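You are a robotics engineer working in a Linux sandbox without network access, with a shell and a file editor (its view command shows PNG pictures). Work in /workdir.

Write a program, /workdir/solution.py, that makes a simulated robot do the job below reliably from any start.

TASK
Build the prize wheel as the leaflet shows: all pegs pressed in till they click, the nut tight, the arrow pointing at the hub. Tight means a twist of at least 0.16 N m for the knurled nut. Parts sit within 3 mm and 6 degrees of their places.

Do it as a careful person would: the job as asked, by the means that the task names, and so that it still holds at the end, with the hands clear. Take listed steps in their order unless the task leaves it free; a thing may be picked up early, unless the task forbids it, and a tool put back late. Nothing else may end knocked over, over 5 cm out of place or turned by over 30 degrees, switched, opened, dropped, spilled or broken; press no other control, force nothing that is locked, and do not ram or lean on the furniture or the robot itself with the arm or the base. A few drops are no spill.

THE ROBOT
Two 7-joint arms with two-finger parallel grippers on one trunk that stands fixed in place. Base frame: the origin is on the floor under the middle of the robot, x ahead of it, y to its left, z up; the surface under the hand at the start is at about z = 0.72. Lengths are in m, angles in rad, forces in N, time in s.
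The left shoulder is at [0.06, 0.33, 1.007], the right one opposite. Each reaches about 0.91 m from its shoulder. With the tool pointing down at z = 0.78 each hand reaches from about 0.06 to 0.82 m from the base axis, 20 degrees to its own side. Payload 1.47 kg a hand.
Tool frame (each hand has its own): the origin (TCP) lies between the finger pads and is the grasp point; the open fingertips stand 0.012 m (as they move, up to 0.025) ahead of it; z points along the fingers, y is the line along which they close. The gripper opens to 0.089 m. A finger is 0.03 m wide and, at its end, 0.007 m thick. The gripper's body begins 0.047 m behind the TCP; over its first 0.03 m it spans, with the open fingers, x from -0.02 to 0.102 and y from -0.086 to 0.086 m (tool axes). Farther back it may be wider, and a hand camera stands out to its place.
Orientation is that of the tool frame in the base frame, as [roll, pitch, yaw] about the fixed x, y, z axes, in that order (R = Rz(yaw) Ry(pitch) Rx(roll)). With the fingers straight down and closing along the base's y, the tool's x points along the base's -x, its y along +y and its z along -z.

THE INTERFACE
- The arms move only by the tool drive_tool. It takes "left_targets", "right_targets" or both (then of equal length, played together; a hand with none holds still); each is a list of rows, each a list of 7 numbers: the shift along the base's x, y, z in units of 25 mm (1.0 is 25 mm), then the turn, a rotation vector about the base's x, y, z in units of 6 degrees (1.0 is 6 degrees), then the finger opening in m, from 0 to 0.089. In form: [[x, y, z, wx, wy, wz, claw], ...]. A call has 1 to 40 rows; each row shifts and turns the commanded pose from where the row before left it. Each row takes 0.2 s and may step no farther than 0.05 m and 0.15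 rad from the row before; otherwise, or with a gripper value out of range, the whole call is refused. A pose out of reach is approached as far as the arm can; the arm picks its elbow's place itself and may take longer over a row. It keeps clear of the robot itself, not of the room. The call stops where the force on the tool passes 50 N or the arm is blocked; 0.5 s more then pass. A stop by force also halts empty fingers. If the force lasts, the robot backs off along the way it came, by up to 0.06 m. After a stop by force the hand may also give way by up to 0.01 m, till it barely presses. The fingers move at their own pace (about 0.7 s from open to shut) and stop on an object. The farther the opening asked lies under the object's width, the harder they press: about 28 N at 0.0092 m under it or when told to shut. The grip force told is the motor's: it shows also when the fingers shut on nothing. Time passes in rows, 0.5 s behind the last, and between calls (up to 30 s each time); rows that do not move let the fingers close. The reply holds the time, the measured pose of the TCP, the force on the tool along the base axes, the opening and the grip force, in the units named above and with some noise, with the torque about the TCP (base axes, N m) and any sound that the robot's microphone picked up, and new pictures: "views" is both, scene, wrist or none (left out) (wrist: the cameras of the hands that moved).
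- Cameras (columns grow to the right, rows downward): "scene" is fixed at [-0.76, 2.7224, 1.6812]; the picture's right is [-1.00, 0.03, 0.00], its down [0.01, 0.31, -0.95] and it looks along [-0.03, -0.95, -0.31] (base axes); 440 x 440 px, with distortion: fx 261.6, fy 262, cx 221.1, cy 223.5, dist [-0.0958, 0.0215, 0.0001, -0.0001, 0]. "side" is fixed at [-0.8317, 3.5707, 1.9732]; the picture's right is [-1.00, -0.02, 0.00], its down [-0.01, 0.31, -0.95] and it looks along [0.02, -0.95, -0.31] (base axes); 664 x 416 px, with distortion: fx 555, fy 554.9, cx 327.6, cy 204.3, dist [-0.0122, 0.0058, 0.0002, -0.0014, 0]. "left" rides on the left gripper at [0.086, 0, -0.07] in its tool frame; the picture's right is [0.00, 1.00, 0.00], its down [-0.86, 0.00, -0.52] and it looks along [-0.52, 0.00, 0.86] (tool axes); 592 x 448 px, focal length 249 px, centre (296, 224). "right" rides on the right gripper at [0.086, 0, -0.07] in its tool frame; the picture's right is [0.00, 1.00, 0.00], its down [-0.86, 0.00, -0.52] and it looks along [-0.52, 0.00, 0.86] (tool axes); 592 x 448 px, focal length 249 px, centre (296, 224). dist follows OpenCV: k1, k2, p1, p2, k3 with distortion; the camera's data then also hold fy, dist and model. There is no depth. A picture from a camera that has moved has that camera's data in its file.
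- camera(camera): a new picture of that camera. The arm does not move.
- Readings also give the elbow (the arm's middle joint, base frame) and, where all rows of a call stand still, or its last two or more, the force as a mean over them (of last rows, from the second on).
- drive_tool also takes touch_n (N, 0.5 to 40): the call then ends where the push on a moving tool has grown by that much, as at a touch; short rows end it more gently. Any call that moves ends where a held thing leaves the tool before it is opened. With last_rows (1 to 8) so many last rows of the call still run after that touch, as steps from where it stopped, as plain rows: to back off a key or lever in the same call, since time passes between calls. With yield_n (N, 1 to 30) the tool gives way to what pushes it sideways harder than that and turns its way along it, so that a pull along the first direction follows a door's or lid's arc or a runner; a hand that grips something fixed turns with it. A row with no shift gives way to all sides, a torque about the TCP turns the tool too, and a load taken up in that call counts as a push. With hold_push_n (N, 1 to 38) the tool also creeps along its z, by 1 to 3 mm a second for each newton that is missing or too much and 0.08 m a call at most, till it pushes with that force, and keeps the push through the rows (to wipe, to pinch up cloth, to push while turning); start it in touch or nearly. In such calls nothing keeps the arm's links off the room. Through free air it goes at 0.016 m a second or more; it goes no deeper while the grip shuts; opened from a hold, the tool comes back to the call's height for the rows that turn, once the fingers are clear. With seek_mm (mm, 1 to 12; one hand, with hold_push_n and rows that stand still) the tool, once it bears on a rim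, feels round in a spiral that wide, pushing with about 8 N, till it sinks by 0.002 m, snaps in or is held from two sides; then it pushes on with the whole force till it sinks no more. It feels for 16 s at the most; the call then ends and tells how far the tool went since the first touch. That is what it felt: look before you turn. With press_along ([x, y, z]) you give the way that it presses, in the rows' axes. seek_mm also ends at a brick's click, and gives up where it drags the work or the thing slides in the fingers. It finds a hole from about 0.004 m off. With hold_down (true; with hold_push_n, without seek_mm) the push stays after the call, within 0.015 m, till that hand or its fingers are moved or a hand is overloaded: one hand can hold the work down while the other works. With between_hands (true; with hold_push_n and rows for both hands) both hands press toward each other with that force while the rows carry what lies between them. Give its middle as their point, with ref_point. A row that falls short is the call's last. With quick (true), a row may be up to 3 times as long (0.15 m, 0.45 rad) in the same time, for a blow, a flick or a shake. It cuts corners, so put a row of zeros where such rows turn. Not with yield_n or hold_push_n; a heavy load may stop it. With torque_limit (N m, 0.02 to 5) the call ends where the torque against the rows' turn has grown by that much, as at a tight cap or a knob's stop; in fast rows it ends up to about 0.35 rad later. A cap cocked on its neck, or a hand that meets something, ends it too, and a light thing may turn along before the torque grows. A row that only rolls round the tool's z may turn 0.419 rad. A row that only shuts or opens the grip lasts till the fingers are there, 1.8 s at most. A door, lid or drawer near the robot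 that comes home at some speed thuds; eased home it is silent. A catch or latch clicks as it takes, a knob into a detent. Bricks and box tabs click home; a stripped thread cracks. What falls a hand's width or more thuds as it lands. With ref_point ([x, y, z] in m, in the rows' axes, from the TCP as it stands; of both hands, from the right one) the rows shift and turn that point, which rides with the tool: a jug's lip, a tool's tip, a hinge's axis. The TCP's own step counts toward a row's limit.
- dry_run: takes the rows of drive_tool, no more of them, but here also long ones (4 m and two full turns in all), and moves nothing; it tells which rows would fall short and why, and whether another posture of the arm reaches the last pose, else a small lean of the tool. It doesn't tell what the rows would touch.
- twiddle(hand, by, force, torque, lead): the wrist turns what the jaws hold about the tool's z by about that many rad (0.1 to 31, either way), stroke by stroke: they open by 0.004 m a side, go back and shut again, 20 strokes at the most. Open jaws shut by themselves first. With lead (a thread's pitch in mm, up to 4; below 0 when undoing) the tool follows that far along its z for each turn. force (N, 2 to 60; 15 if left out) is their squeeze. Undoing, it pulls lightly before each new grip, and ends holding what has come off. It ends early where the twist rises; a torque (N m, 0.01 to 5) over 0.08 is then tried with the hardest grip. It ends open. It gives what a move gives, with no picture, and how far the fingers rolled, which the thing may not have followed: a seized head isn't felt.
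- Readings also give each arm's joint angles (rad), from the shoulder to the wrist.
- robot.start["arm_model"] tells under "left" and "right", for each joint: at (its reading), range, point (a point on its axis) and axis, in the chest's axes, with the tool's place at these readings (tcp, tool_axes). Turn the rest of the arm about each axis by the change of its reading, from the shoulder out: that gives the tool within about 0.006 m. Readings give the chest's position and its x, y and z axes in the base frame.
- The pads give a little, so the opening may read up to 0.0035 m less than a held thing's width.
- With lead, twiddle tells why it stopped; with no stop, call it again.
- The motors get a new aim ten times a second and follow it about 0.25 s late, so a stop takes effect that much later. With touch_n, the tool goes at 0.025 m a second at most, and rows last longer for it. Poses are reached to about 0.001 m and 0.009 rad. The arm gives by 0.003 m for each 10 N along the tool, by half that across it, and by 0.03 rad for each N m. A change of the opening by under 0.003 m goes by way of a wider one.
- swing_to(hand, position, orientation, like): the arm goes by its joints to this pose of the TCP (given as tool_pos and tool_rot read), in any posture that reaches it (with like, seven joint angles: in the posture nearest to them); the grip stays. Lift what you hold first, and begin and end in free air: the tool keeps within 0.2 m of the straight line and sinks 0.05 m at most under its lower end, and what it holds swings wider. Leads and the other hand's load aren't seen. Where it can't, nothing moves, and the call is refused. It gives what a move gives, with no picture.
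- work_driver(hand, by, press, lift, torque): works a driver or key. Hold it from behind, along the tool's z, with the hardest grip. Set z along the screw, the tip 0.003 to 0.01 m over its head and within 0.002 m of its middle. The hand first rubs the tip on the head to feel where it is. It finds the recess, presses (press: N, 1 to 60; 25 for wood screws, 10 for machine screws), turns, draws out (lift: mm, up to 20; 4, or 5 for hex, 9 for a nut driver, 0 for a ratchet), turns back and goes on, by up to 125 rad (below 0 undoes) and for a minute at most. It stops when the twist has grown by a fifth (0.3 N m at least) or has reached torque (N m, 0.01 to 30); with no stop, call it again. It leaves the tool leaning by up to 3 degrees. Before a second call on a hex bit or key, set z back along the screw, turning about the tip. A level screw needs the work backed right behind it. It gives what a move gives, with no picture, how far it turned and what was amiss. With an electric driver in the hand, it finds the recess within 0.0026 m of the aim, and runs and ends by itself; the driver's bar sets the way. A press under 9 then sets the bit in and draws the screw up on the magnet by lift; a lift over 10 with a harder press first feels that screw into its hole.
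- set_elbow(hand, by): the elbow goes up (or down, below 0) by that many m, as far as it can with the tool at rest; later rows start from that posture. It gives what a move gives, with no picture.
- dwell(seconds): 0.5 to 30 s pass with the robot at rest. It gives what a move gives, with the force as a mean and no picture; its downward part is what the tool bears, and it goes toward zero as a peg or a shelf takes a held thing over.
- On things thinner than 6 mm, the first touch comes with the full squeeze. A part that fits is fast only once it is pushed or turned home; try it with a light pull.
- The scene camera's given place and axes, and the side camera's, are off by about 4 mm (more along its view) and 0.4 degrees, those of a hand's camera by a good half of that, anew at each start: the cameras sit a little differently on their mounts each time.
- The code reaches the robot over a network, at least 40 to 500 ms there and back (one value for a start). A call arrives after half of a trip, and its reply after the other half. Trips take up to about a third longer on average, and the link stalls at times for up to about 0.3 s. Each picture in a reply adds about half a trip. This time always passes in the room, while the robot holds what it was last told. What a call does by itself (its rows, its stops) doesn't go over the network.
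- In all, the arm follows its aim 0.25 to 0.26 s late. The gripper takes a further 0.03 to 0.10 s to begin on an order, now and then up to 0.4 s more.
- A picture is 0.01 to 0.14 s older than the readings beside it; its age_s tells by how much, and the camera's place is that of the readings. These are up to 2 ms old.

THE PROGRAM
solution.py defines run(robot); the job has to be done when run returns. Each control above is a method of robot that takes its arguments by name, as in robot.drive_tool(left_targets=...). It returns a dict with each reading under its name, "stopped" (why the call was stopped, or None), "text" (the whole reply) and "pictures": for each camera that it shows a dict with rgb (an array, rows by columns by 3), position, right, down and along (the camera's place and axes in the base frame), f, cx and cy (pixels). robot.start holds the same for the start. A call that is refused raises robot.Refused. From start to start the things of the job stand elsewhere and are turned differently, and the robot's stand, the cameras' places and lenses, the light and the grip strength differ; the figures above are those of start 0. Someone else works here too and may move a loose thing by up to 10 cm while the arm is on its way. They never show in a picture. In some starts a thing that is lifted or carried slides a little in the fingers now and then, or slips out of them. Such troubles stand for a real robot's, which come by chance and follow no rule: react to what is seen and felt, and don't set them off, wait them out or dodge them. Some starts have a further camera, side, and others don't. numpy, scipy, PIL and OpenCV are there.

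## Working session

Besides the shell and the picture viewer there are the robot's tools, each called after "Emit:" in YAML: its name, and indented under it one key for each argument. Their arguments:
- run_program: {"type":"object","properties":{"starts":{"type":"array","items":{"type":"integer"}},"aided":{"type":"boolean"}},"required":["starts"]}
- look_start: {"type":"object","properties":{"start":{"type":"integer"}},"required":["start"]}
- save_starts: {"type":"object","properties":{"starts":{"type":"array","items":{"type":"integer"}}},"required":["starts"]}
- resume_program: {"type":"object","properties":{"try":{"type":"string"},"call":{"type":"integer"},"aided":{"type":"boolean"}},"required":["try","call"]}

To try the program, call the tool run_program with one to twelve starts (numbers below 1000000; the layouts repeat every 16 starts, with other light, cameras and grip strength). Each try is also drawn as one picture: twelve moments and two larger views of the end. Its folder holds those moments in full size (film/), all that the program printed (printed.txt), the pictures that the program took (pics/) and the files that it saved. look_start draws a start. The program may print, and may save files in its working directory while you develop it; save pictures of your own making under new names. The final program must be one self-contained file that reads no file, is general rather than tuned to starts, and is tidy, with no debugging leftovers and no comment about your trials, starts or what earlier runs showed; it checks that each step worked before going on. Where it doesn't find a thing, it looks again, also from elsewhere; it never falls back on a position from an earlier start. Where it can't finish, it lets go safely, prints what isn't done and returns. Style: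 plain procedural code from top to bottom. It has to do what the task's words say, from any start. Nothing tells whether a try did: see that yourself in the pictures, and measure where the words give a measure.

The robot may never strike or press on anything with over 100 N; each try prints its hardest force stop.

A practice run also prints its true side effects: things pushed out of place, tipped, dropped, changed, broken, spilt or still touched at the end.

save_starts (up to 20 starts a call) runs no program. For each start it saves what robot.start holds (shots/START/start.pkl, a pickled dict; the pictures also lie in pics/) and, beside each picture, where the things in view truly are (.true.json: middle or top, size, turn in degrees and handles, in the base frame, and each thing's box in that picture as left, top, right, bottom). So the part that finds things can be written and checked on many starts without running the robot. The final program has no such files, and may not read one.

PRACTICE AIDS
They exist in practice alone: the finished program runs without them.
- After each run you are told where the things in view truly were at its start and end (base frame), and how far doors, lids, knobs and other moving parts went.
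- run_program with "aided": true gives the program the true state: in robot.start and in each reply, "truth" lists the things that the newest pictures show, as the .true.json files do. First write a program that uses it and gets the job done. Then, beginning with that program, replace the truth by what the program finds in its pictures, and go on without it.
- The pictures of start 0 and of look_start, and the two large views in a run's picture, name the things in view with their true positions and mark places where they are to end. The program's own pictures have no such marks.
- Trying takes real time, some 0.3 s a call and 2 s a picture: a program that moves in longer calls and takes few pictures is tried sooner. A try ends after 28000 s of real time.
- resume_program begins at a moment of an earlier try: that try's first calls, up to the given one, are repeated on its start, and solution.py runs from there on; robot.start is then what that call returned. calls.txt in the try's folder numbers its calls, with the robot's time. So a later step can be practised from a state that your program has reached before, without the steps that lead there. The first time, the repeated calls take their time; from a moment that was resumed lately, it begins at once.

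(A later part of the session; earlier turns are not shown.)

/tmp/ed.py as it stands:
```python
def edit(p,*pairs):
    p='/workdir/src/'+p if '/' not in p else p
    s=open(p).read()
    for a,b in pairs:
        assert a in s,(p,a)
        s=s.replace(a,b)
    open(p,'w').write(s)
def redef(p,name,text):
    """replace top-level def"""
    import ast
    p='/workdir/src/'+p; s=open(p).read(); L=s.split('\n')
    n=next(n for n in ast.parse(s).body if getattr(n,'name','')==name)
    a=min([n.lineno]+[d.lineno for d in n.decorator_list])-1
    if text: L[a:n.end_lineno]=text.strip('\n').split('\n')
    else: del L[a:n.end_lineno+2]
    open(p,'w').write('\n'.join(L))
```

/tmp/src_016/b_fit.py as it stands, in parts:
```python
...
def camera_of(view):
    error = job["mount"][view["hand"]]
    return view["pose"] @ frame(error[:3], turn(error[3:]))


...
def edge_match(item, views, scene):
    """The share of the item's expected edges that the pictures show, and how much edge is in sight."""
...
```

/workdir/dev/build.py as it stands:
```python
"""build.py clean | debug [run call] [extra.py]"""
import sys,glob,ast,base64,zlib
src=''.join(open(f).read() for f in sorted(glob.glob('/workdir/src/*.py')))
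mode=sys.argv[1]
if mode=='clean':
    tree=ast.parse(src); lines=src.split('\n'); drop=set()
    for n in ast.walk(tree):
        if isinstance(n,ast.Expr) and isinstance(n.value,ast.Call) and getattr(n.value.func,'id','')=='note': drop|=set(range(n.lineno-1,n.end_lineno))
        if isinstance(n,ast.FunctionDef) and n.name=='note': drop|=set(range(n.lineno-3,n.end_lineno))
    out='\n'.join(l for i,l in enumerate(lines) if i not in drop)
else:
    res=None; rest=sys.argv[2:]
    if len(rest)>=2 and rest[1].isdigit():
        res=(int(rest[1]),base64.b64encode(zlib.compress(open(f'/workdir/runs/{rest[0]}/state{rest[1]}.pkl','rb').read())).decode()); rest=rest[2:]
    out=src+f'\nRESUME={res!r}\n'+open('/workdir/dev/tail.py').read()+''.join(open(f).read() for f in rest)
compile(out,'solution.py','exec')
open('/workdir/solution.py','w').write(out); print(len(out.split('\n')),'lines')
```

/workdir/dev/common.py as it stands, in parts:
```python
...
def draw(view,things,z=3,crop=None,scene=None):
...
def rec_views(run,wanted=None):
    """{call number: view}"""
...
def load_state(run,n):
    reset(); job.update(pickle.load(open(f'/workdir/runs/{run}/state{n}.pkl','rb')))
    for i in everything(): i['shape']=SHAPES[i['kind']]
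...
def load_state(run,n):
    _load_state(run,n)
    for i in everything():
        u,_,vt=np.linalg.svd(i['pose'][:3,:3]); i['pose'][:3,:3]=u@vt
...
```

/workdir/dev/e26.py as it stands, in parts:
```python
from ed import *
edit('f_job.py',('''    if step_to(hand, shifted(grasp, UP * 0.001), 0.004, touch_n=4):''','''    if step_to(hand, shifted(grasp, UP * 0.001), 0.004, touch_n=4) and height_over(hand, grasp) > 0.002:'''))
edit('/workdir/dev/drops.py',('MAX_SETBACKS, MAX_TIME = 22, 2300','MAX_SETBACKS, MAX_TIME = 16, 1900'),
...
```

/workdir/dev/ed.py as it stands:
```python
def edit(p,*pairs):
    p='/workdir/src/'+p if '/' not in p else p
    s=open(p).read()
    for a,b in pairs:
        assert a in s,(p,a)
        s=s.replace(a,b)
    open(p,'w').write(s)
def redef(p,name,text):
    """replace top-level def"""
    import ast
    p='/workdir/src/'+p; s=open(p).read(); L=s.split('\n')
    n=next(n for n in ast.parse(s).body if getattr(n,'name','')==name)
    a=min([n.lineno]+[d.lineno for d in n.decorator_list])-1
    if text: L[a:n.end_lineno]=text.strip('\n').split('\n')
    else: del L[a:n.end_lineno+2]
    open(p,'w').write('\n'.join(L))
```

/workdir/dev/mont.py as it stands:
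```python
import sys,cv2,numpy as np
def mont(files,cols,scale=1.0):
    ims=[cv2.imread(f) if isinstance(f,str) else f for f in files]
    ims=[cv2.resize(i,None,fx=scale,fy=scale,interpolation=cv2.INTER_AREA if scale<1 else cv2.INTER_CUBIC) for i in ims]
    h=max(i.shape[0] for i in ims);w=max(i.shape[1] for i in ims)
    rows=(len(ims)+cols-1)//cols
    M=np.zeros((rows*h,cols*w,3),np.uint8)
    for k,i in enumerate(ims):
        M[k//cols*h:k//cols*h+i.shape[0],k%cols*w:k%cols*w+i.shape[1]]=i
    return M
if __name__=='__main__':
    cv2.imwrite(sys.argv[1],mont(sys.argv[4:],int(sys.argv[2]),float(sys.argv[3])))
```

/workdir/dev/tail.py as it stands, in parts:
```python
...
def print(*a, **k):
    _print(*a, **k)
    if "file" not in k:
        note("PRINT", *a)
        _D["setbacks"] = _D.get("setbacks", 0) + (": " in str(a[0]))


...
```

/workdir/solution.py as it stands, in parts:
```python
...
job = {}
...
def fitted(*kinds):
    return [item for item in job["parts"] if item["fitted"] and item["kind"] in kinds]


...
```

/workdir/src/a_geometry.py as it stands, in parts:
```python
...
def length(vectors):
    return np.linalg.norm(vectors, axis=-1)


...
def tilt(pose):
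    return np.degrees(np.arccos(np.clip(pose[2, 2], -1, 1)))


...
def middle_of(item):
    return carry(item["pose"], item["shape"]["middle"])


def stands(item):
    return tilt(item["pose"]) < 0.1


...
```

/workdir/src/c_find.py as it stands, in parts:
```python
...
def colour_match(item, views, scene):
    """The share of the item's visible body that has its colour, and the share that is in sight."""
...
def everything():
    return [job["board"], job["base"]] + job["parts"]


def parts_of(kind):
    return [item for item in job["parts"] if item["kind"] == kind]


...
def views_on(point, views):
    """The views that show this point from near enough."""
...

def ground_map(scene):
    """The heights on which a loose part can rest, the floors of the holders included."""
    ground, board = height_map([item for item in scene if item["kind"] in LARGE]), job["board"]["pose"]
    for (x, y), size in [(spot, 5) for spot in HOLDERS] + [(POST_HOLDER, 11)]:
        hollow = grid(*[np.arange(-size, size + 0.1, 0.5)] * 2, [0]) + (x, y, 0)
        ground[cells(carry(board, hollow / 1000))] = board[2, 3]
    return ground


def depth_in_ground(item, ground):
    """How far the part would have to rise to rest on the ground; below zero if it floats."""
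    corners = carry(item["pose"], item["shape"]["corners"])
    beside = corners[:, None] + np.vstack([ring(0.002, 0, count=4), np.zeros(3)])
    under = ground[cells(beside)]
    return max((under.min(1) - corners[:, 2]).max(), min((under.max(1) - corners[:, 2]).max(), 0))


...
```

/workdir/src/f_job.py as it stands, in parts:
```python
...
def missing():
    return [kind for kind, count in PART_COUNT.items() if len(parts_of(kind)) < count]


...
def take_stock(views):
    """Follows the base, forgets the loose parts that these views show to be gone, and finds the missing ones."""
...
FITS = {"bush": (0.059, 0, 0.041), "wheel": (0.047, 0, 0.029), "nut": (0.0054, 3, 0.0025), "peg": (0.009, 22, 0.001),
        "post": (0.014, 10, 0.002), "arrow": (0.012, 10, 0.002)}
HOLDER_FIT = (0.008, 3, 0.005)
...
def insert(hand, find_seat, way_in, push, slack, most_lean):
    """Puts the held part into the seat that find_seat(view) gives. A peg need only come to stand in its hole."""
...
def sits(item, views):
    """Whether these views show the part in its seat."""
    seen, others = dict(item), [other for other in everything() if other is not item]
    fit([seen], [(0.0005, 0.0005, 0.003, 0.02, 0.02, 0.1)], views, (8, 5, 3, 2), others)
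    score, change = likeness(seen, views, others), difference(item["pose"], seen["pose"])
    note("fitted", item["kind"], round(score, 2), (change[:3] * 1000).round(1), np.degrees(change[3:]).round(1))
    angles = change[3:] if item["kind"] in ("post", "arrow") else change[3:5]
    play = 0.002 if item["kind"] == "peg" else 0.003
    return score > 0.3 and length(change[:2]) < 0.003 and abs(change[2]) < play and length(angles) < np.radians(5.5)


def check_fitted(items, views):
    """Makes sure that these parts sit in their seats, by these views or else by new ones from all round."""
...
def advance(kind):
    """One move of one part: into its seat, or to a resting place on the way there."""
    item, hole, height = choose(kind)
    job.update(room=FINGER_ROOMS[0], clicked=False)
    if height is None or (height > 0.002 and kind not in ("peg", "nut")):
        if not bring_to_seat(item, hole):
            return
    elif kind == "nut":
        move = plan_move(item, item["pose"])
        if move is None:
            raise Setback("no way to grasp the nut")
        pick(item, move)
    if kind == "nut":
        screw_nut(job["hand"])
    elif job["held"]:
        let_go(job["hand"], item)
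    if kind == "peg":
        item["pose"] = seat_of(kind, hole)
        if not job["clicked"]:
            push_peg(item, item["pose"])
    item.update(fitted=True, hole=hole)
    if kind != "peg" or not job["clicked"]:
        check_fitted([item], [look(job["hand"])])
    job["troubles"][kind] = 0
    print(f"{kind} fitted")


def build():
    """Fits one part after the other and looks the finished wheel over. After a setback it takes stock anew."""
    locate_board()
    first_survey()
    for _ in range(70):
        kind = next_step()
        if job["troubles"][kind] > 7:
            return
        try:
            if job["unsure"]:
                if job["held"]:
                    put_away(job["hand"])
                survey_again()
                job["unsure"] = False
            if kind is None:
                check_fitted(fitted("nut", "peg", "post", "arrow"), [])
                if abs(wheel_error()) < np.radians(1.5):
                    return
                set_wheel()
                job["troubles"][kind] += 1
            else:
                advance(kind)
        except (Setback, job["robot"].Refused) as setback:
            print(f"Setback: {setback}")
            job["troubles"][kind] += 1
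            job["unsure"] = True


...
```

```bash
cd /workdir && cat > /tmp/e.py <<'E'
import sys; sys.path.insert(0,'/workdir/dev')
from ed import *
edit('f_job.py',
('''"post": (0.014, 10, 0.002), "arrow": (0.012, 10, 0.002)}''','''"post": (0.014, 10, 0.006), "arrow": (0.012, 10, 0.004)}'''),
('''    play = 0.002 if item["kind"] == "peg" else 0.003
''','''    play = 0.002 if item["kind"] == "peg" and not item["clicked"] else 0.003
'''),
('''    item.update(fitted=True, hole=hole)
    if kind != "peg" or not job["clicked"]:
''','''    item.update(fitted=True, hole=hole, clicked=job["clicked"])
    if kind != "peg" or not item["clicked"]:
'''),
('''    """Fits one part after the other and looks the finished wheel over. After a setback it takes stock anew."""
''','''    """Fits one part after the other and looks the finished wheel over, where the arrow vouches for the post under it.

    After a setback it takes stock anew.
    """
'''),
('''check_fitted(fitted("nut", "peg", "post", "arrow"), [])''','''check_fitted(fitted("nut", "peg", "arrow"), [])'''))
E
python /tmp/e.py && python dev/build.py clean && python dev/lint.py && awk 'length>120' solution.py | wc -l; diff /tmp/solution_022.py solution.py; python dev/build.py debug
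```

```text
1947 lines
undefined set()
unused set()
0
1441c1441
<         "post": (0.014, 10, 0.002), "arrow": (0.012, 10, 0.002)}
---
>         "post": (0.014, 10, 0.006), "arrow": (0.012, 10, 0.004)}
1767c1767
<     play = 0.002 if item["kind"] == "peg" else 0.003
---
>     play = 0.002 if item["kind"] == "peg" and not item["clicked"] else 0.003
1883,1884c1883,1884
<     item.update(fitted=True, hole=hole)
<     if kind != "peg" or not job["clicked"]:
---
>     item.update(fitted=True, hole=hole, clicked=job["clicked"])
>     if kind != "peg" or not item["clicked"]:
1891c1891,1894
<     """Fits one part after the other and looks the finished wheel over. After a setback it takes stock anew."""
---
>     """Fits one part after the other and looks the finished wheel over, where the arrow vouches for the post under it.
> 
>     After a setback it takes stock anew.
>     """
1905c1908
<                 check_fitted(fitted("nut", "peg", "post", "arrow"), [])
---
>                 check_fitted(fitted("nut", "peg", "arrow"), [])
2097 lines
```

Emit:
run_program:
  starts: [144,146]
  aided: true

```text
start 144: the program ran to its end; ended at 785 s after 522 calls; force stops 0; side effects: none; picture: runs/023_start144/film.png
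truly, at the start (base frame, m): brass bush middle [0.717, 0.23, 0.738], turned -161.0 degrees; numbered wheel middle [0.514, 0.363, 0.748], turned -132.0 degrees; pointer post middle [0.49, -0.19, 0.769], turned -90.0 degrees; arrow pointer middle [0.672, -0.307, 0.736], turned -117.0 degrees; wheel peg middle [0.416, -0.011, 0.738], turned -13.0 degrees; wheel peg middle [0.53, -0.065, 0.75], turned -90.0 degrees; wheel peg middle [0.605, -0.062, 0.75], turned -141.0 degrees; wheel peg middle [0.665, -0.069, 0.75], turned 2.0 degrees; wheel peg middle [0.412, -0.144, 0.738], turned 75.0 degrees; wheel peg middle [0.547, -0.086, 0.739], turned -58.0 degrees; wheel peg middle [0.565, -0.152, 0.75], turned -157.0 degrees; wheel peg middle [0.677, -0.098, 0.75], turned 105.0 degrees; knurled nut middle [0.623, -0.181, 0.739], turned -8.0 degrees; prize wheel base middle [0.588, 0.09, 0.771], turned -90.0 degrees; brown job board middle [0.61, 0.09, 0.732], turned -90.0 degrees
truly, at the end (base frame, m): numbered wheel middle [0.564, 0.09, 0.78], turned -90.0 degrees; pointer post middle [0.686, 0.09, 0.789], turned -90.0 degrees; arrow pointer middle [0.659, 0.09, 0.821], turned -90.0 degrees; wheel peg middle [0.64, 0.09, 0.784], turned -18.0 degrees; wheel peg middle [0.618, 0.036, 0.784], turned -81.0 degrees; wheel peg middle [0.564, 0.014, 0.784], turned -134.0 degrees; wheel peg middle [0.489, 0.09, 0.784], turned 2.0 degrees; wheel peg middle [0.618, 0.144, 0.783], turned 70.0 degrees; wheel peg middle [0.51, 0.037, 0.784], turned -77.0 degrees; wheel peg middle [0.564, 0.166, 0.784], turned -158.0 degrees; wheel peg middle [0.511, 0.144, 0.784], turned 94.0 degrees; knurled nut middle [0.564, 0.09, 0.805], turned 4.0 degrees; brown mailer front wall middle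 [0.555, 0.525, 0.521], turned to 0.0 degrees (shut 90.0, open 0.0); brown mailer left front ear middle [0.556, 0.646, 0.521], turned to -0.0 degrees (shut 90.0, open 0.0)
truly, parts that move: brown mailer right front ear turns from 90 (shut) to 0 (open) degrees: -0 at the start, -0 to -0 on the way, -0 at the end; brown mailer front wall turns from 90 (shut) to 0 (open) degrees: 0 at the start, 0 to 0 on the way, 0 at the end; brown mailer left front ear turns from 90 (shut) to 0 (open) degrees: -0 at the start, -0 to -0 on the way, -0 at the end
bush fitted
wheel fitted
nut fitted
peg fitted
peg fitted
peg fitted
peg fitted
peg fitted
peg fitted
peg fitted
peg fitted
post fitted
Setback: the arrow isn't where it was
arrow fitted
The prize wheel is built.

start 146: the program ran to its end; ended at 666 s after 443 calls; force stops 0; side effects: none; picture: runs/023_start146/film.png
truly, at the start (base frame, m): brass bush middle [0.683, 0.373, 0.738], turned -33.0 degrees; numbered wheel middle [0.513, 0.349, 0.748], turned -77.0 degrees; pointer post middle [0.49, -0.19, 0.769], turned -90.0 degrees; arrow pointer middle [0.666, -0.284, 0.743], turned -166.0 degrees; wheel peg middle [0.473, -0.05, 0.75], turned 134.0 degrees; wheel peg middle [0.547, -0.089, 0.75], turned -64.0 degrees; wheel peg middle [0.585, -0.065, 0.75], turned -90.0 degrees; wheel peg middle [0.629, -0.084, 0.75], turned 47.0 degrees; wheel peg middle [0.463, -0.133, 0.75], turned 6.0 degrees; wheel peg middle [0.508, -0.126, 0.75], turned -85.0 degrees; wheel peg middle [0.585, -0.12, 0.75], turned -90.0 degrees; wheel peg middle [0.693, -0.136, 0.75], turned 81.0 degrees; knurled nut middle [0.555, -0.173, 0.739], turned 155.0 degrees; prize wheel base middle [0.588, 0.09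, 0.771], turned -90.0 degrees; brown job board middle [0.61, 0.09, 0.732], turned -90.0 degrees
truly, at the end (base frame, m): brass bush middle [0.565, 0.089, 0.758], turned -23.0 degrees; numbered wheel middle [0.565, 0.089, 0.78], turned -89.0 degrees; pointer post middle [0.687, 0.089, 0.789], turned -90.0 degrees; arrow pointer middle [0.66, 0.089, 0.821], turned -90.0 degrees; wheel peg middle [0.619, 0.036, 0.783], turned 137.0 degrees; wheel peg middle [0.489, 0.089, 0.784], turned -71.0 degrees; wheel peg middle [0.566, 0.013, 0.784], turned -98.0 degrees; wheel peg middle [0.512, 0.035, 0.784], turned 50.0 degrees; wheel peg middle [0.641, 0.09, 0.784], turned 0.0 degrees; wheel peg middle [0.564, 0.165, 0.783], turned -87.0 degrees; wheel peg middle [0.618, 0.144, 0.784], turned -94.0 degrees; wheel peg middle [0.511, 0.142, 0.784], turned 77.0 degrees; knurled nut middle [0.565, 0.089, 0.805], turned 155.0 degrees; brown mailer front wall middle [0.555, 0.525, 0.521], turned to 0.0 degrees (shut 90.0, open 0.0); brown mailer left front ear middle [0.556, 0.646, 0.521], turned to -0.0 degrees (shut 90.0, open 0.0)
truly, parts that move: brown mailer front wall turns from 90 (shut) to 0 (open) degrees: 0 at the start, 0 to 0 on the way, 0 at the end; brown mailer left front ear turns from 90 (shut) to 0 (open) degrees: -0 at the start, -0 to -0 on the way, -0 at the end
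bush fitted
wheel fitted
nut fitted
peg fitted
peg fitted
peg fitted
peg fitted
peg fitted
peg fitted
peg fitted
peg fitted
post fitted
arrow fitted
The prize wheel is built.
```

```bash
cd /workdir && awk '/=====/{k=$2} k=="arrow"||k=="post"' runs/023_start144/log.txt | grep -v "^miss\|^base\|^wheel\|^press\|^fitted peg\|drive" | cut -c1-200 | head -70
```

```text
===== post call 426 cpu 74
plan post left cost 0.14 to seat 0 lean 0 pitch 0
  #429 camera l pic 51
      truth: post [ 0.49  -0.19   0.769] T0 y-90.0 err[-0.1 -0.2  2.2]; peg [0.64  0.09  0.784] T1 y-18.0 err[ 0.3  2.7 -0.4]; peg [0.564 0.014 0.784] T0 y-134.0 err[ 2.6  0.4 -0.4]; peg [0.618 0.144 
hover post 0.68 [ 0.43 -0.6  -0.  ]
gripped post 0.018 22.6 [-1.1 -0.2 20. ]
  #435 camera l pic 52
      truth: HELD post [0.688 0.09  0.814] T0 y-89.0 err[ 0.6 -0.8  2.4]; peg [0.64  0.09  0.784] T1 y-18.0 err[ 0.3  2.7 -0.4]; peg [0.618 0.036 0.784] T0 y-81.0 err[ 1.6  2.3 -0.4]; peg [0.564 0.014
in hand post 0.6 [ 0.29 -0.04  0.49  0.02 -0.37 -0.09]
in hand post 0.8 [-0.66 -0.07  2.42 -0.02  0.8  -0.09]
seat [0.6859 0.0904 0.752 ] [ 0.22 -0.12 -0.  ]
plunge depth 4.8 [0.6 0.1]
  #457 camera l pic 53
fitted post 0.91 [ 0.1 -0.1 -0.3] [-0.5 -0.1  0.3]
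PRINT post fitted
===== arrow call 457 cpu 75
pinch arrow right 2.27 0.022 0.006 lean 2
  #460 camera r pic 54
      truth: arrow [ 0.601 -0.375  0.727] T0 y-122.0 err[71.5 67.5  8.3]
hover arrow 0.06 [-0.67 -1.   -0.  ]
PRINT Setback: the arrow isn't where it was
  #462 camera r pic 55
  #464 camera r pic 56
  #466 camera r pic 57
  #468 camera r pic 58
in seat arrow []
rival arrow 0.72 0 0.51 171
seed arrow [ 0.587 -0.364  0.727] 0.72 [ 0.6011 -0.3751  0.727 ] 0
stock [] [('arrow', [0.6011, -0.3751, 0.727], 0)]
===== arrow call 468 cpu 79
plan arrow right cost 5.14 to [ 0.568 -0.147  0.732] 0 lean 0 pitch 0
  #470 camera r pic 59
      truth: post [0.686 0.09  0.789] T0 y-90.0 err[ 0.3  2.4 -0. ]
hover arrow 0.75 [ 0.16  0.16 -0.  ]
gripped arrow 0.0219 23.5 [ 0.1 -0.6 19. ]
  #476 camera r pic 60
      truth: post [0.686 0.09  0.789] T0 y-90.0 err[ 0.3  2.4 -0. ]; HELD arrow [ 0.555 -0.168  0.754] T0 y-31.0 err[ 0.2 -0.3 -0.6]
in hand arrow 0.58 [-0.14  0.23  0.03  0.01 -0.06  0.61]
in hand arrow 0.61 [-1.09  0.14  0.83  0.11 -0.41  0.52]
===== arrow call 482 cpu 80
plan arrow left cost 1.12 to seat 0 lean 4 pitch 4
  #485 camera l pic 61
      truth: post [0.686 0.09  0.789] T0 y-90.0 err[ 0.3  2.4 -0. ]
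hover arrow 0.78 [ 0.54 -0.82  0.  ]
gripped arrow 0.0222 23.4 [-0.7 -0.4 19.8]
  #491 camera l pic 62
      truth: post [0.686 0.09  0.789] T0 y-90.0 err[ 0.3  2.4 -0. ]; HELD arrow [0.66  0.092 0.847] T1 y-89.0 err[0.6 0.3 0.4]
in hand arrow 0.68 [-0.33  0.04 -0.07 -0.02 -0.14 -0.17]
in hand arrow 0.7 [-1.2   0.05  0.58 -0.1  -0.85 -0.05]
plunge depth 5.3 [-0.2  1.3]
  #513 camera l pic 63
fitted arrow 0.74 [-0.2  0.3  0.8] [ 0.   0.2 -0.2]
PRINT arrow fitted
  #515 camera l pic 64
  #517 camera l pic 65
  #519 camera l pic 66
  #521 camera l pic 67
fitted nut 0.7 [-0.3 -0.1  0.6] [ 0.2  0.1 -0. ]
fitted arrow 0.74 [-0.5  0.6  0.8] [-0.4  0.2 -0.2]
PRINT The prize wheel is built.
```

```bash
cd /workdir && for f in runs/01[57]_*/log.txt runs/02[013]_*/log.txt; do grep -m1 "^stock" $f; done | python3 -c "
import sys,ast,collections
P=collections.Counter();G=collections.Counter()
for l in sys.stdin:
    try: L=ast.literal_eval(l[l.index('] [')+2:].strip())
    except Exception as e: continue
    for k,p,t in L:
        if k=='post': P[p[2]]+=1
        if k=='peg' and t==0: G[p[2]]+=1
print(sorted(P.items())); print(sorted(G.items()))
"; cat dev/t31.py | head -40
```

```text
[(0.769, 33), (0.7692, 2), (0.7712, 1)]
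[(0.7386, 25), (0.7506, 208), (0.7507, 2), (0.7508, 1), (0.7509, 4), (0.751, 7), (0.7511, 7), (0.7512, 7), (0.7513, 4), (0.7514, 4), (0.7515, 2), (0.7516, 7), (0.7517, 1)]
import common
from common import *
import re,os
log=[]
common.note=lambda *w: log.append(w) if w[0]=='rival' else None
for run in sys.argv[1:]:
    st=min(int(re.findall(r'\d+',os.path.basename(p))[0]) for p in glob.glob(f'/workdir/runs/{run}/state*.pkl'))
    load_state(run,st); old=job['parts']; job['parts']=[i for i in old if i['kind']=='wheel']
    V=[v for v in rec_views(run,set(range(0,st+1))).values()]
    del log[:]; t=time.time(); take_stock(V)
    bad=[]
    for o in old:
        i=min(parts_of(o['kind']),key=lambda i:length(middle_of(i)-middle_of(o)),default=None)
        if i is None or length(middle_of(i)-middle_of(o))>0.0012 or abs(tilt(i['pose'])-tilt(o['pose']))>4: bad.append((o['kind'],middle_of(o),round(tilt(o['pose'])),i and (middle_of(i),round(tilt(i['pose'])))))
    m={}
    for _,k,s,t0,r,t1 in log:
        if s>0.55 and abs(t0+t1-180)<30: m[k]=min(m.get(k,(9,)),(round(s-r,2),s,t0))
    print(run,len(V),round(time.time()-t),m,bad,flush=True)
```

```bash
cd /workdir && cat dev/common.py | head -40; cat dev/py; cat dev/cases.sh; sed -i 's/for (x, y), size in \[(spot, 5) for spot in HOLDERS\] + \[(POST_HOLDER, 11)\]:/for (x, y), size in [(spot, 6) for spot in HOLDERS] + [(POST_HOLDER, 13)]:/' src/c_find.py && grep -n "POST_HOLDER, 1" src/c_find.py && cat > dev/t32.py <<'E'
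import common
from common import *
import re,os
for run in sys.argv[1:]:
    st=min(int(re.findall(r'\d+',os.path.basename(p))[0]) for p in glob.glob(f'/workdir/runs/{run}/state*.pkl'))
    load_state(run,st); old=job['parts']; job['parts']=[i for i in old if i['kind']=='wheel']
    V=[v for v in rec_views(run,set(range(0,st+1))).values()]
    take_stock(V)
    bad=[]
    for o in old:
        i=min(parts_of(o['kind']),key=lambda i:length(middle_of(i)-middle_of(o)),default=None)
        if i is None or length(middle_of(i)-middle_of(o))>0.0015 or abs(tilt(i['pose'])-tilt(o['pose']))>4: bad.append((o['kind'],middle_of(o),round(tilt(o['pose'])),i and (middle_of(i),round(tilt(i['pose'])))))
    z=lambda L:[round(float(middle_of(i)[2])*1000-732,1) for i in L if i['kind'] in('peg','post') and stands(i) and round(float(middle_of(i)[2])*1000-732,1) not in (18.6,37.0,6.6)]
    print(run,'old',z(old),'new',z(job['parts']),bad,flush=True)
E
(dev/py t32.py 023_start144 015_start14 015_start15 015_start16 015_start17 015_start19 015_start20 015_start22 > /tmp/a.txt 2>&1 &  dev/py t32.py 023_start146 015_start23 015_start25 015_start27 015_start5 015_start8 021_start133 020_start130 > /tmp/b.txt 2>&1; wait); cat /tmp/a.txt /tmp/b.txt
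```

```text
import sys,glob,pickle,json,time,numpy as np,cv2
sys.path.insert(0,'/workdir/dev')
from mont import mont
np.set_printoptions(precision=4,suppress=True,linewidth=170)
for _f in sorted(glob.glob('/workdir/src/*.py')): exec(compile(open(_f).read(),_f,'exec'),globals())
def load(run):
    return pickle.load(open(f'/workdir/runs/{run}/pics.pkl','rb'))
SURV=[f'008_start{s}' for s in(4,5,7,11,12,18,38,42)]
def views_of(pics):
    return [dict(make_view(P,P['hand'],frame(*P['tool']),P['gap']),name=P['name'],rgb=P['rgb'],truth=P.get('truth')) for P in pics]
NOM=frame((0.0856, 0, -0.0704), about('y', -31.13) @ about('z', 90))
def reset(): job.clear(); job['mount']={h:np.zeros(6) for h in HANDS}; job['lens']={h:NOM for h in HANDS}
def draw(view,things,z=3,crop=None,scene=None):
    im=cv2.resize(np.clip(view['image'],0,255).astype(np.uint8)[:,:,::-1] if 'rgb' not in view else view['rgb'][:,:,::-1],None,fx=z,fy=z,interpolation=cv2.INTER_CUBIC)
    C=camera_of(view)
    for t in things:
        o=outline(t,view,C,things if scene is None else scene)
        for u in o['pixels']: cv2.circle(im,tuple(((u+.5)*z*8-4).round().astype(int)),5,(0,255,0),-1,cv2.LINE_8,3)
    if crop is not None:
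        c=(project(view,C,np.array([crop[0]],float))[0][0]+.5)*z; r=int(crop[1]*z)
        im=cv2.getRectSubPix(im,(2*r,2*r),(float(c[0]),float(c[1])))
    return im
KIND={'arrow pointer':'arrow','brass bush':'bush','knurled nut':'nut','numbered wheel':'wheel','pointer post':'post','wheel peg':'peg'}
def truths(views):
    return list({(t['name'],tuple(t['centre'])):t for v in views for t in v['truth'] or []}.values())
def from_truth(t):
    k=KIND.get(t['name'])
    if not k: return None
    R=about('z',t['yaw']-90 if k=='arrow' else t['yaw'] if k=='wheel' else 0)
    it=thing(k,frame((0,0,0),R)); it['pose'][:3,3]=np.array(t['centre'])-R@it['shape']['middle']; it['tilt']=t['tilt']; return it
def silhouette(it,v):
    m=np.zeros(v['image'].shape[:2],np.uint8); C=camera_of(v)
    for b in it['shape']['solids']:
        px,loc=project(v,C,carry(it['pose'],b['corners']))
        if loc[:,2].min()<0.02: continue
        cv2.fillConvexPoly(m,cv2.convexHull((px*8).round().astype(np.int32)),1,cv2.LINE_8,3)
    return m
def records(run):
    out=[]
    with open(f'/workdir/runs/{run}/record.pkl','rb') as f:
#!/bin/bash
cd /workdir/dev && PYTHONPATH=$PYTHONPATH:/workdir/dev exec python "$@"
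cd /workdir
dev/py t35.py 0 > /tmp/a1.txt 2>&1 &
dev/py t35.py 1 > /tmp/b1.txt 2>&1 &
wait
sort /tmp/a1.txt /tmp/b1.txt > $1
171:    for (x, y), size in [(spot, 6) for spot in HOLDERS] + [(POST_HOLDER, 13)]:
023_start144 old [39.2] new [] [('post', array([ 0.4899, -0.1902,  0.7712]), 0, (array([ 0.4898, -0.1899,  0.769 ]), 0)), ('peg', array([ 0.5463, -0.086 ,  0.7383]), 87, (array([ 0.53  , -0.0651,  0.7506]), 0))]
015_start14 old [19.4] new [] []
015_start15 old [19.1] new [] []
015_start16 old [] new [] []
015_start17 old [19.4, 19.2] new [] []
015_start19 old [18.9] new [] []
015_start20 old [] new [] []
015_start22 old [] new [] []
023_start146 old [19.2, 19.3, 19.2] new [19.2] []
015_start23 old [19.2, 19.1] new [18.7] []
015_start25 old [19.2] new [] []
015_start27 old [37.2, 19.6, 19.6, 19.3, 19.5] new [18.9] []
015_start5 old [19.0] new [] []
015_start8 old [] new [] []
021_start133 old [19.6] new [] []
020_start130 old [19.4, 19.1] new [19.1] []
```

```bash
cd /workdir && grep "^seed peg\|^stock" runs/023_start144/log.txt | head -40 | cut -c1-120; cat > dev/t33.py <<'E'
import common
from common import *
import re,os,inspect
src=open('/workdir/src/c_find.py').read()
body=src[src.index('def ground_map'):src.index('def depth_in_ground')]
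for a in (5,6):
  exec(body.replace('(spot, 6)',f'(spot, {a})'),common.__dict__)
  for run in sys.argv[1:]:
    log=[]
    common.note=lambda *w: log.append(w) if w[0]=='seed' and w[1]=='peg' else None
    st=min(int(re.findall(r'\d+',os.path.basename(p))[0]) for p in glob.glob(f'/workdir/runs/{run}/state*.pkl'))
    load_state(run,st); old=job['parts']; job['parts']=[i for i in old if i['kind']=='wheel']
    V=[v for v in rec_views(run,set(range(0,st+1))).values()]
    take_stock(V)
    print(a,run,len(V),missing(),[(w[3],w[4][:2].round(3).tolist(),w[5]) for w in log if length(w[4][:2]-(0.547,-0.086))<0.02])
E
dev/py t33.py 023_start144 015_start16 020_start128
```

```text
seed peg [ 0.566 -0.154  0.738] 0.84 [ 0.5649 -0.1519  0.7506] 0
seed peg [ 0.606 -0.062  0.738] 0.69 [ 0.6051 -0.0617  0.7506] 0
seed peg [ 0.558 -0.084  0.738] 0.4 [ 0.55   -0.09    0.7349] 87
seed peg [ 0.68  -0.1    0.738] 0.78 [ 0.6771 -0.0979  0.7506] 0
seed peg [ 0.412 -0.144  0.741] 0.82 [ 0.4115 -0.1436  0.7386] 0
seed peg [ 0.542 -0.078  0.738] 0.41 [ 0.5425 -0.0766  0.7393] 73
seed peg [ 0.416 -0.01   0.741] 0.79 [ 0.4158 -0.0106  0.7386] 0
seed peg [ 0.666 -0.07   0.738] 0.7 [ 0.665  -0.0688  0.7506] 0
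seed peg [ 0.53  -0.064  0.753] 0.87 [ 0.5297 -0.0646  0.7511] 0
seed peg [ 0.55  -0.092  0.738] 0.43 [ 0.5486 -0.0886  0.7382] 104
seed peg [ 0.574 -0.162  0.738] 0.4 [ 0.5722 -0.1599  0.7347] 112
seed peg [ 0.674 -0.08   0.738] 0.37 [ 0.6742 -0.0825  0.7372] 99
seed peg [ 0.622 -0.014  0.738] 0.22 [ 0.6199 -0.0119  0.7348] 75
seed peg [ 0.636 -0.014  0.738] 0.22 [ 0.6332 -0.0119  0.7351] 88
seed peg [ 0.646 -0.014  0.738] 0.19 [ 0.6437 -0.0114  0.739 ] 11
seed peg [ 0.612 -0.014  0.738] 0.22 [ 0.6021 -0.0116  0.7348] 65
seed peg [ 0.484 -0.014  0.738] 0.25 [ 0.4901 -0.0119  0.735 ] 89
seed peg [ 0.526 -0.016  0.738] 0.14 [ 0.5164 -0.015   0.7506] 0
seed peg [ 0.556 -0.016  0.738] 0.17 [ 0.5559 -0.0132  0.7414] 110
seed peg [ 0.398 -0.143  0.726] 0.12 [ 0.3999 -0.1437  0.7326] 68
seed peg [ 0.509 -0.208  0.738] 0.23 [ 0.5116 -0.2107  0.7397] 75
seed peg [ 0.5   -0.016  0.738] 0.2 [ 0.5107 -0.0121  0.7373] 102
seed peg [ 0.514 -0.016  0.738] 0.17 [ 0.5221 -0.0153  0.7511] 111
seed peg [ 0.578 -0.016  0.738] 0.18 [ 0.588  -0.0121  0.7395] 105
seed peg [ 0.546 -0.078  0.753] 0.37 [ 0.5373 -0.0722  0.736 ] 118
seed peg [ 0.612 -0.072  0.738] 0.47 [ 0.6027 -0.0652  0.7502] 24
seed peg [ 0.588 -0.014  0.738] 0.21 [ 0.5987 -0.0122  0.7363] 79
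seed peg [ 0.682 -0.014  0.738] 0.2 [ 0.6737 -0.0143  0.7394] 83
seed peg [ 0.656 -0.014  0.738] 0.24 [ 0.6493 -0.0121  0.7364] 82
seed peg [ 0.54  -0.094  0.738] 0.43 [ 0.5501 -0.0903  0.7346] 89
seed peg [ 0.554 -0.092  0.753] 0.36 [ 0.5499 -0.0901  0.734 ] 87
seed peg [ 0.666 -0.014  0.738] 0.26 [ 0.6561 -0.0124  0.7368] 91
seed peg [ 0.546 -0.014  0.738] 0.25 [ 0.5471 -0.0124  0.7375] 87
seed peg [ 0.602 -0.014  0.738] 0.23 [ 0.6103 -0.0116  0.7357] 77
seed peg [ 0.566 -0.016  0.738] 0.18 [ 0.5558 -0.0131  0.7409] 111
seed peg [ 0.513 -0.218  0.738] 0.24 [ 0.5084 -0.2074  0.7393] 104
seed peg [ 0.56  -0.082  0.738] 0.36 [ 0.5479 -0.081   0.7429] 124
seed peg [ 0.544 -0.08   0.738] 0.43 [ 0.5451 -0.0765  0.7395] 92
seed peg [ 0.55  -0.088  0.738] 0.55 [ 0.5463 -0.086   0.7381] 86
seed peg [ 0.548 -0.076  0.753] 0.43 [ 0.5435 -0.0742  0.7426] 98
5 023_start144 12 ['peg'] [(np.float64(0.43), [0.539, -0.072], 70), (np.float64(0.42), [0.547, -0.081], 122), (np.float64(0.42), [0.545, -0.078], 96), (np.float64(0.42), [0.537, -0.07], 111), (np.float64(0.42), [0.545, -0.078], 96), (np.float64(0.43), [0.545, -0.077], 90), (np.float64(0.42), [0.535, -0.07], 112), (np.float64(0.42), [0.538, -0.073], 111)]
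5 015_start16 8 [] [(np.float64(0.62), [0.547, -0.087], 90), (np.float64(0.4), [0.549, -0.088], 73), (np.float64(0.58), [0.548, -0.087], 83), (np.float64(0.55), [0.548, -0.087], 95), (np.float64(0.53), [0.547, -0.088], 76), (np.float64(0.54), [0.548, -0.088], 94), (np.float64(0.54), [0.548, -0.087], 95)]
5 020_start128 24 ['peg'] [(np.float64(0.44), [0.546, -0.085], 79), (np.float64(0.4), [0.546, -0.084], 77), (np.float64(0.28), [0.54, -0.088], 83)]
6 023_start144 12 ['peg'] [(np.float64(0.43), [0.539, -0.072], 70), (np.float64(0.42), [0.547, -0.081], 122), (np.float64(0.42), [0.545, -0.078], 96), (np.float64(0.42), [0.537, -0.07], 111), (np.float64(0.42), [0.545, -0.078], 96), (np.float64(0.43), [0.545, -0.077], 90), (np.float64(0.42), [0.535, -0.07], 112), (np.float64(0.42), [0.538, -0.073], 111)]
6 015_start16 8 [] [(np.float64(0.62), [0.547, -0.087], 90), (np.float64(0.4), [0.549, -0.088], 73), (np.float64(0.58), [0.548, -0.087], 83), (np.float64(0.55), [0.548, -0.087], 95), (np.float64(0.53), [0.547, -0.088], 76), (np.float64(0.54), [0.548, -0.088], 94), (np.float64(0.54), [0.548, -0.087], 95)]
6 020_start128 24 ['peg'] [(np.float64(0.44), [0.546, -0.085], 79), (np.float64(0.4), [0.546, -0.084], 77), (np.float64(0.29), [0.539, -0.088], 82)]
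```

```bash
cd /workdir && cat > dev/t34.py <<'E'
import common
from common import *
import re,os
rows=[]
for run in sys.argv[1:]:
    st=min(int(re.findall(r'\d+',os.path.basename(p))[0]) for p in glob.glob(f'/workdir/runs/{run}/state*.pkl'))
    load_state(run,st)
    V=[v for v in rec_views(run,set(range(0,st+1))).values()]
    P=np.array([0.547,-0.086,0.739]); near=views_on(P,V)
    it=min(parts_of('peg'),key=lambda i:length(middle_of(i)-P))
    print(run,middle_of(it),tilt(it['pose']),[(round(edge_match(it,[v],everything())[0],2),round(colour_match(it,[v],everything())[0],2)) for v in near])
    near=sorted(near,key=lambda v:length(camera_of(v)[:3,3]-P))[:6]
    rows.append(np.hstack([draw(v,[],4,(P,30),everything()) for v in near]))
    rows.append(np.hstack([draw(v,[it],4,(P,30),everything()) for v in near]))
cv2.imwrite('/tmp/a.png',np.vstack(rows))
E
dev/py t34.py 023_start144 020_start128
```

```text
023_start144 [ 0.5463 -0.086   0.7383] 87.19643162972366 [(np.float64(0.54), np.float64(0.94)), (np.float64(0.45), np.float64(0.63)), (np.float64(0.7), np.float64(0.5)), (np.float64(0.58), np.float64(0.72)), (np.float64(0.42), np.float64(0.99)), (np.float64(0.61), np.float64(0.54)), (np.float64(0.54), np.float64(0.86)), (np.float64(0.76), np.float64(0.74))]
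020_start128 [ 0.5465 -0.0856  0.7381] 85.83603813743007 [(np.float64(0.66), np.float64(0.69)), (np.float64(0.67), np.float64(0.64)), (np.float64(0.65), np.float64(0.7)), (np.float64(0.52), np.float64(0.73)), (np.float64(0.33), np.float64(0.68)), (np.float64(0.52), np.float64(0.77)), (np.float64(0.64), np.float64(0.9)), (np.float64(0.6), np.float64(0.83)), (0.0, np.float32(0.0)), (0.0, np.float32(0.0)), (np.float64(0.62), np.float64(0.86)), (np.float64(0.69), np.float64(0.9)), (np.float64(0.69), np.float64(0.66)), (np.float64(0.59), np.float64(0.65)), (np.float64(0.47), np.float64(0.91))]
```

View /tmp/a.png

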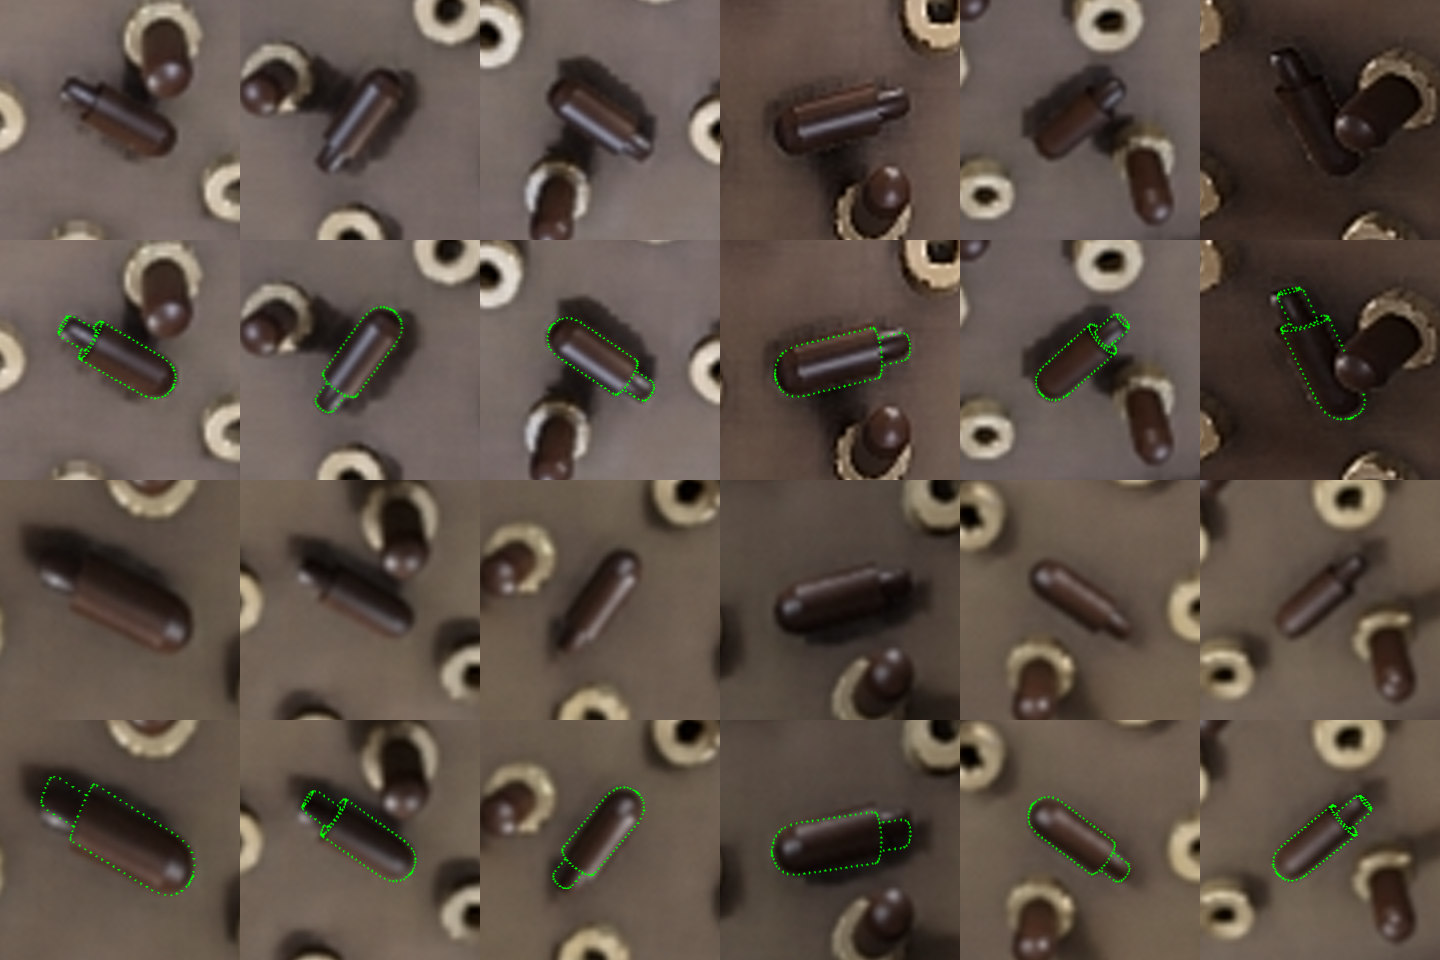

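```bash
cd /workdir && python dev/build.py clean && python dev/lint.py && awk 'length>120' solution.py | wc -l; cp solution.py /tmp/solution_024.py; md5sum solution.py
```

```text
1947 lines
undefined set()
unused set()
0
ccbe4d66b87dfaf3785fbbe1745cbd02  solution.py
```

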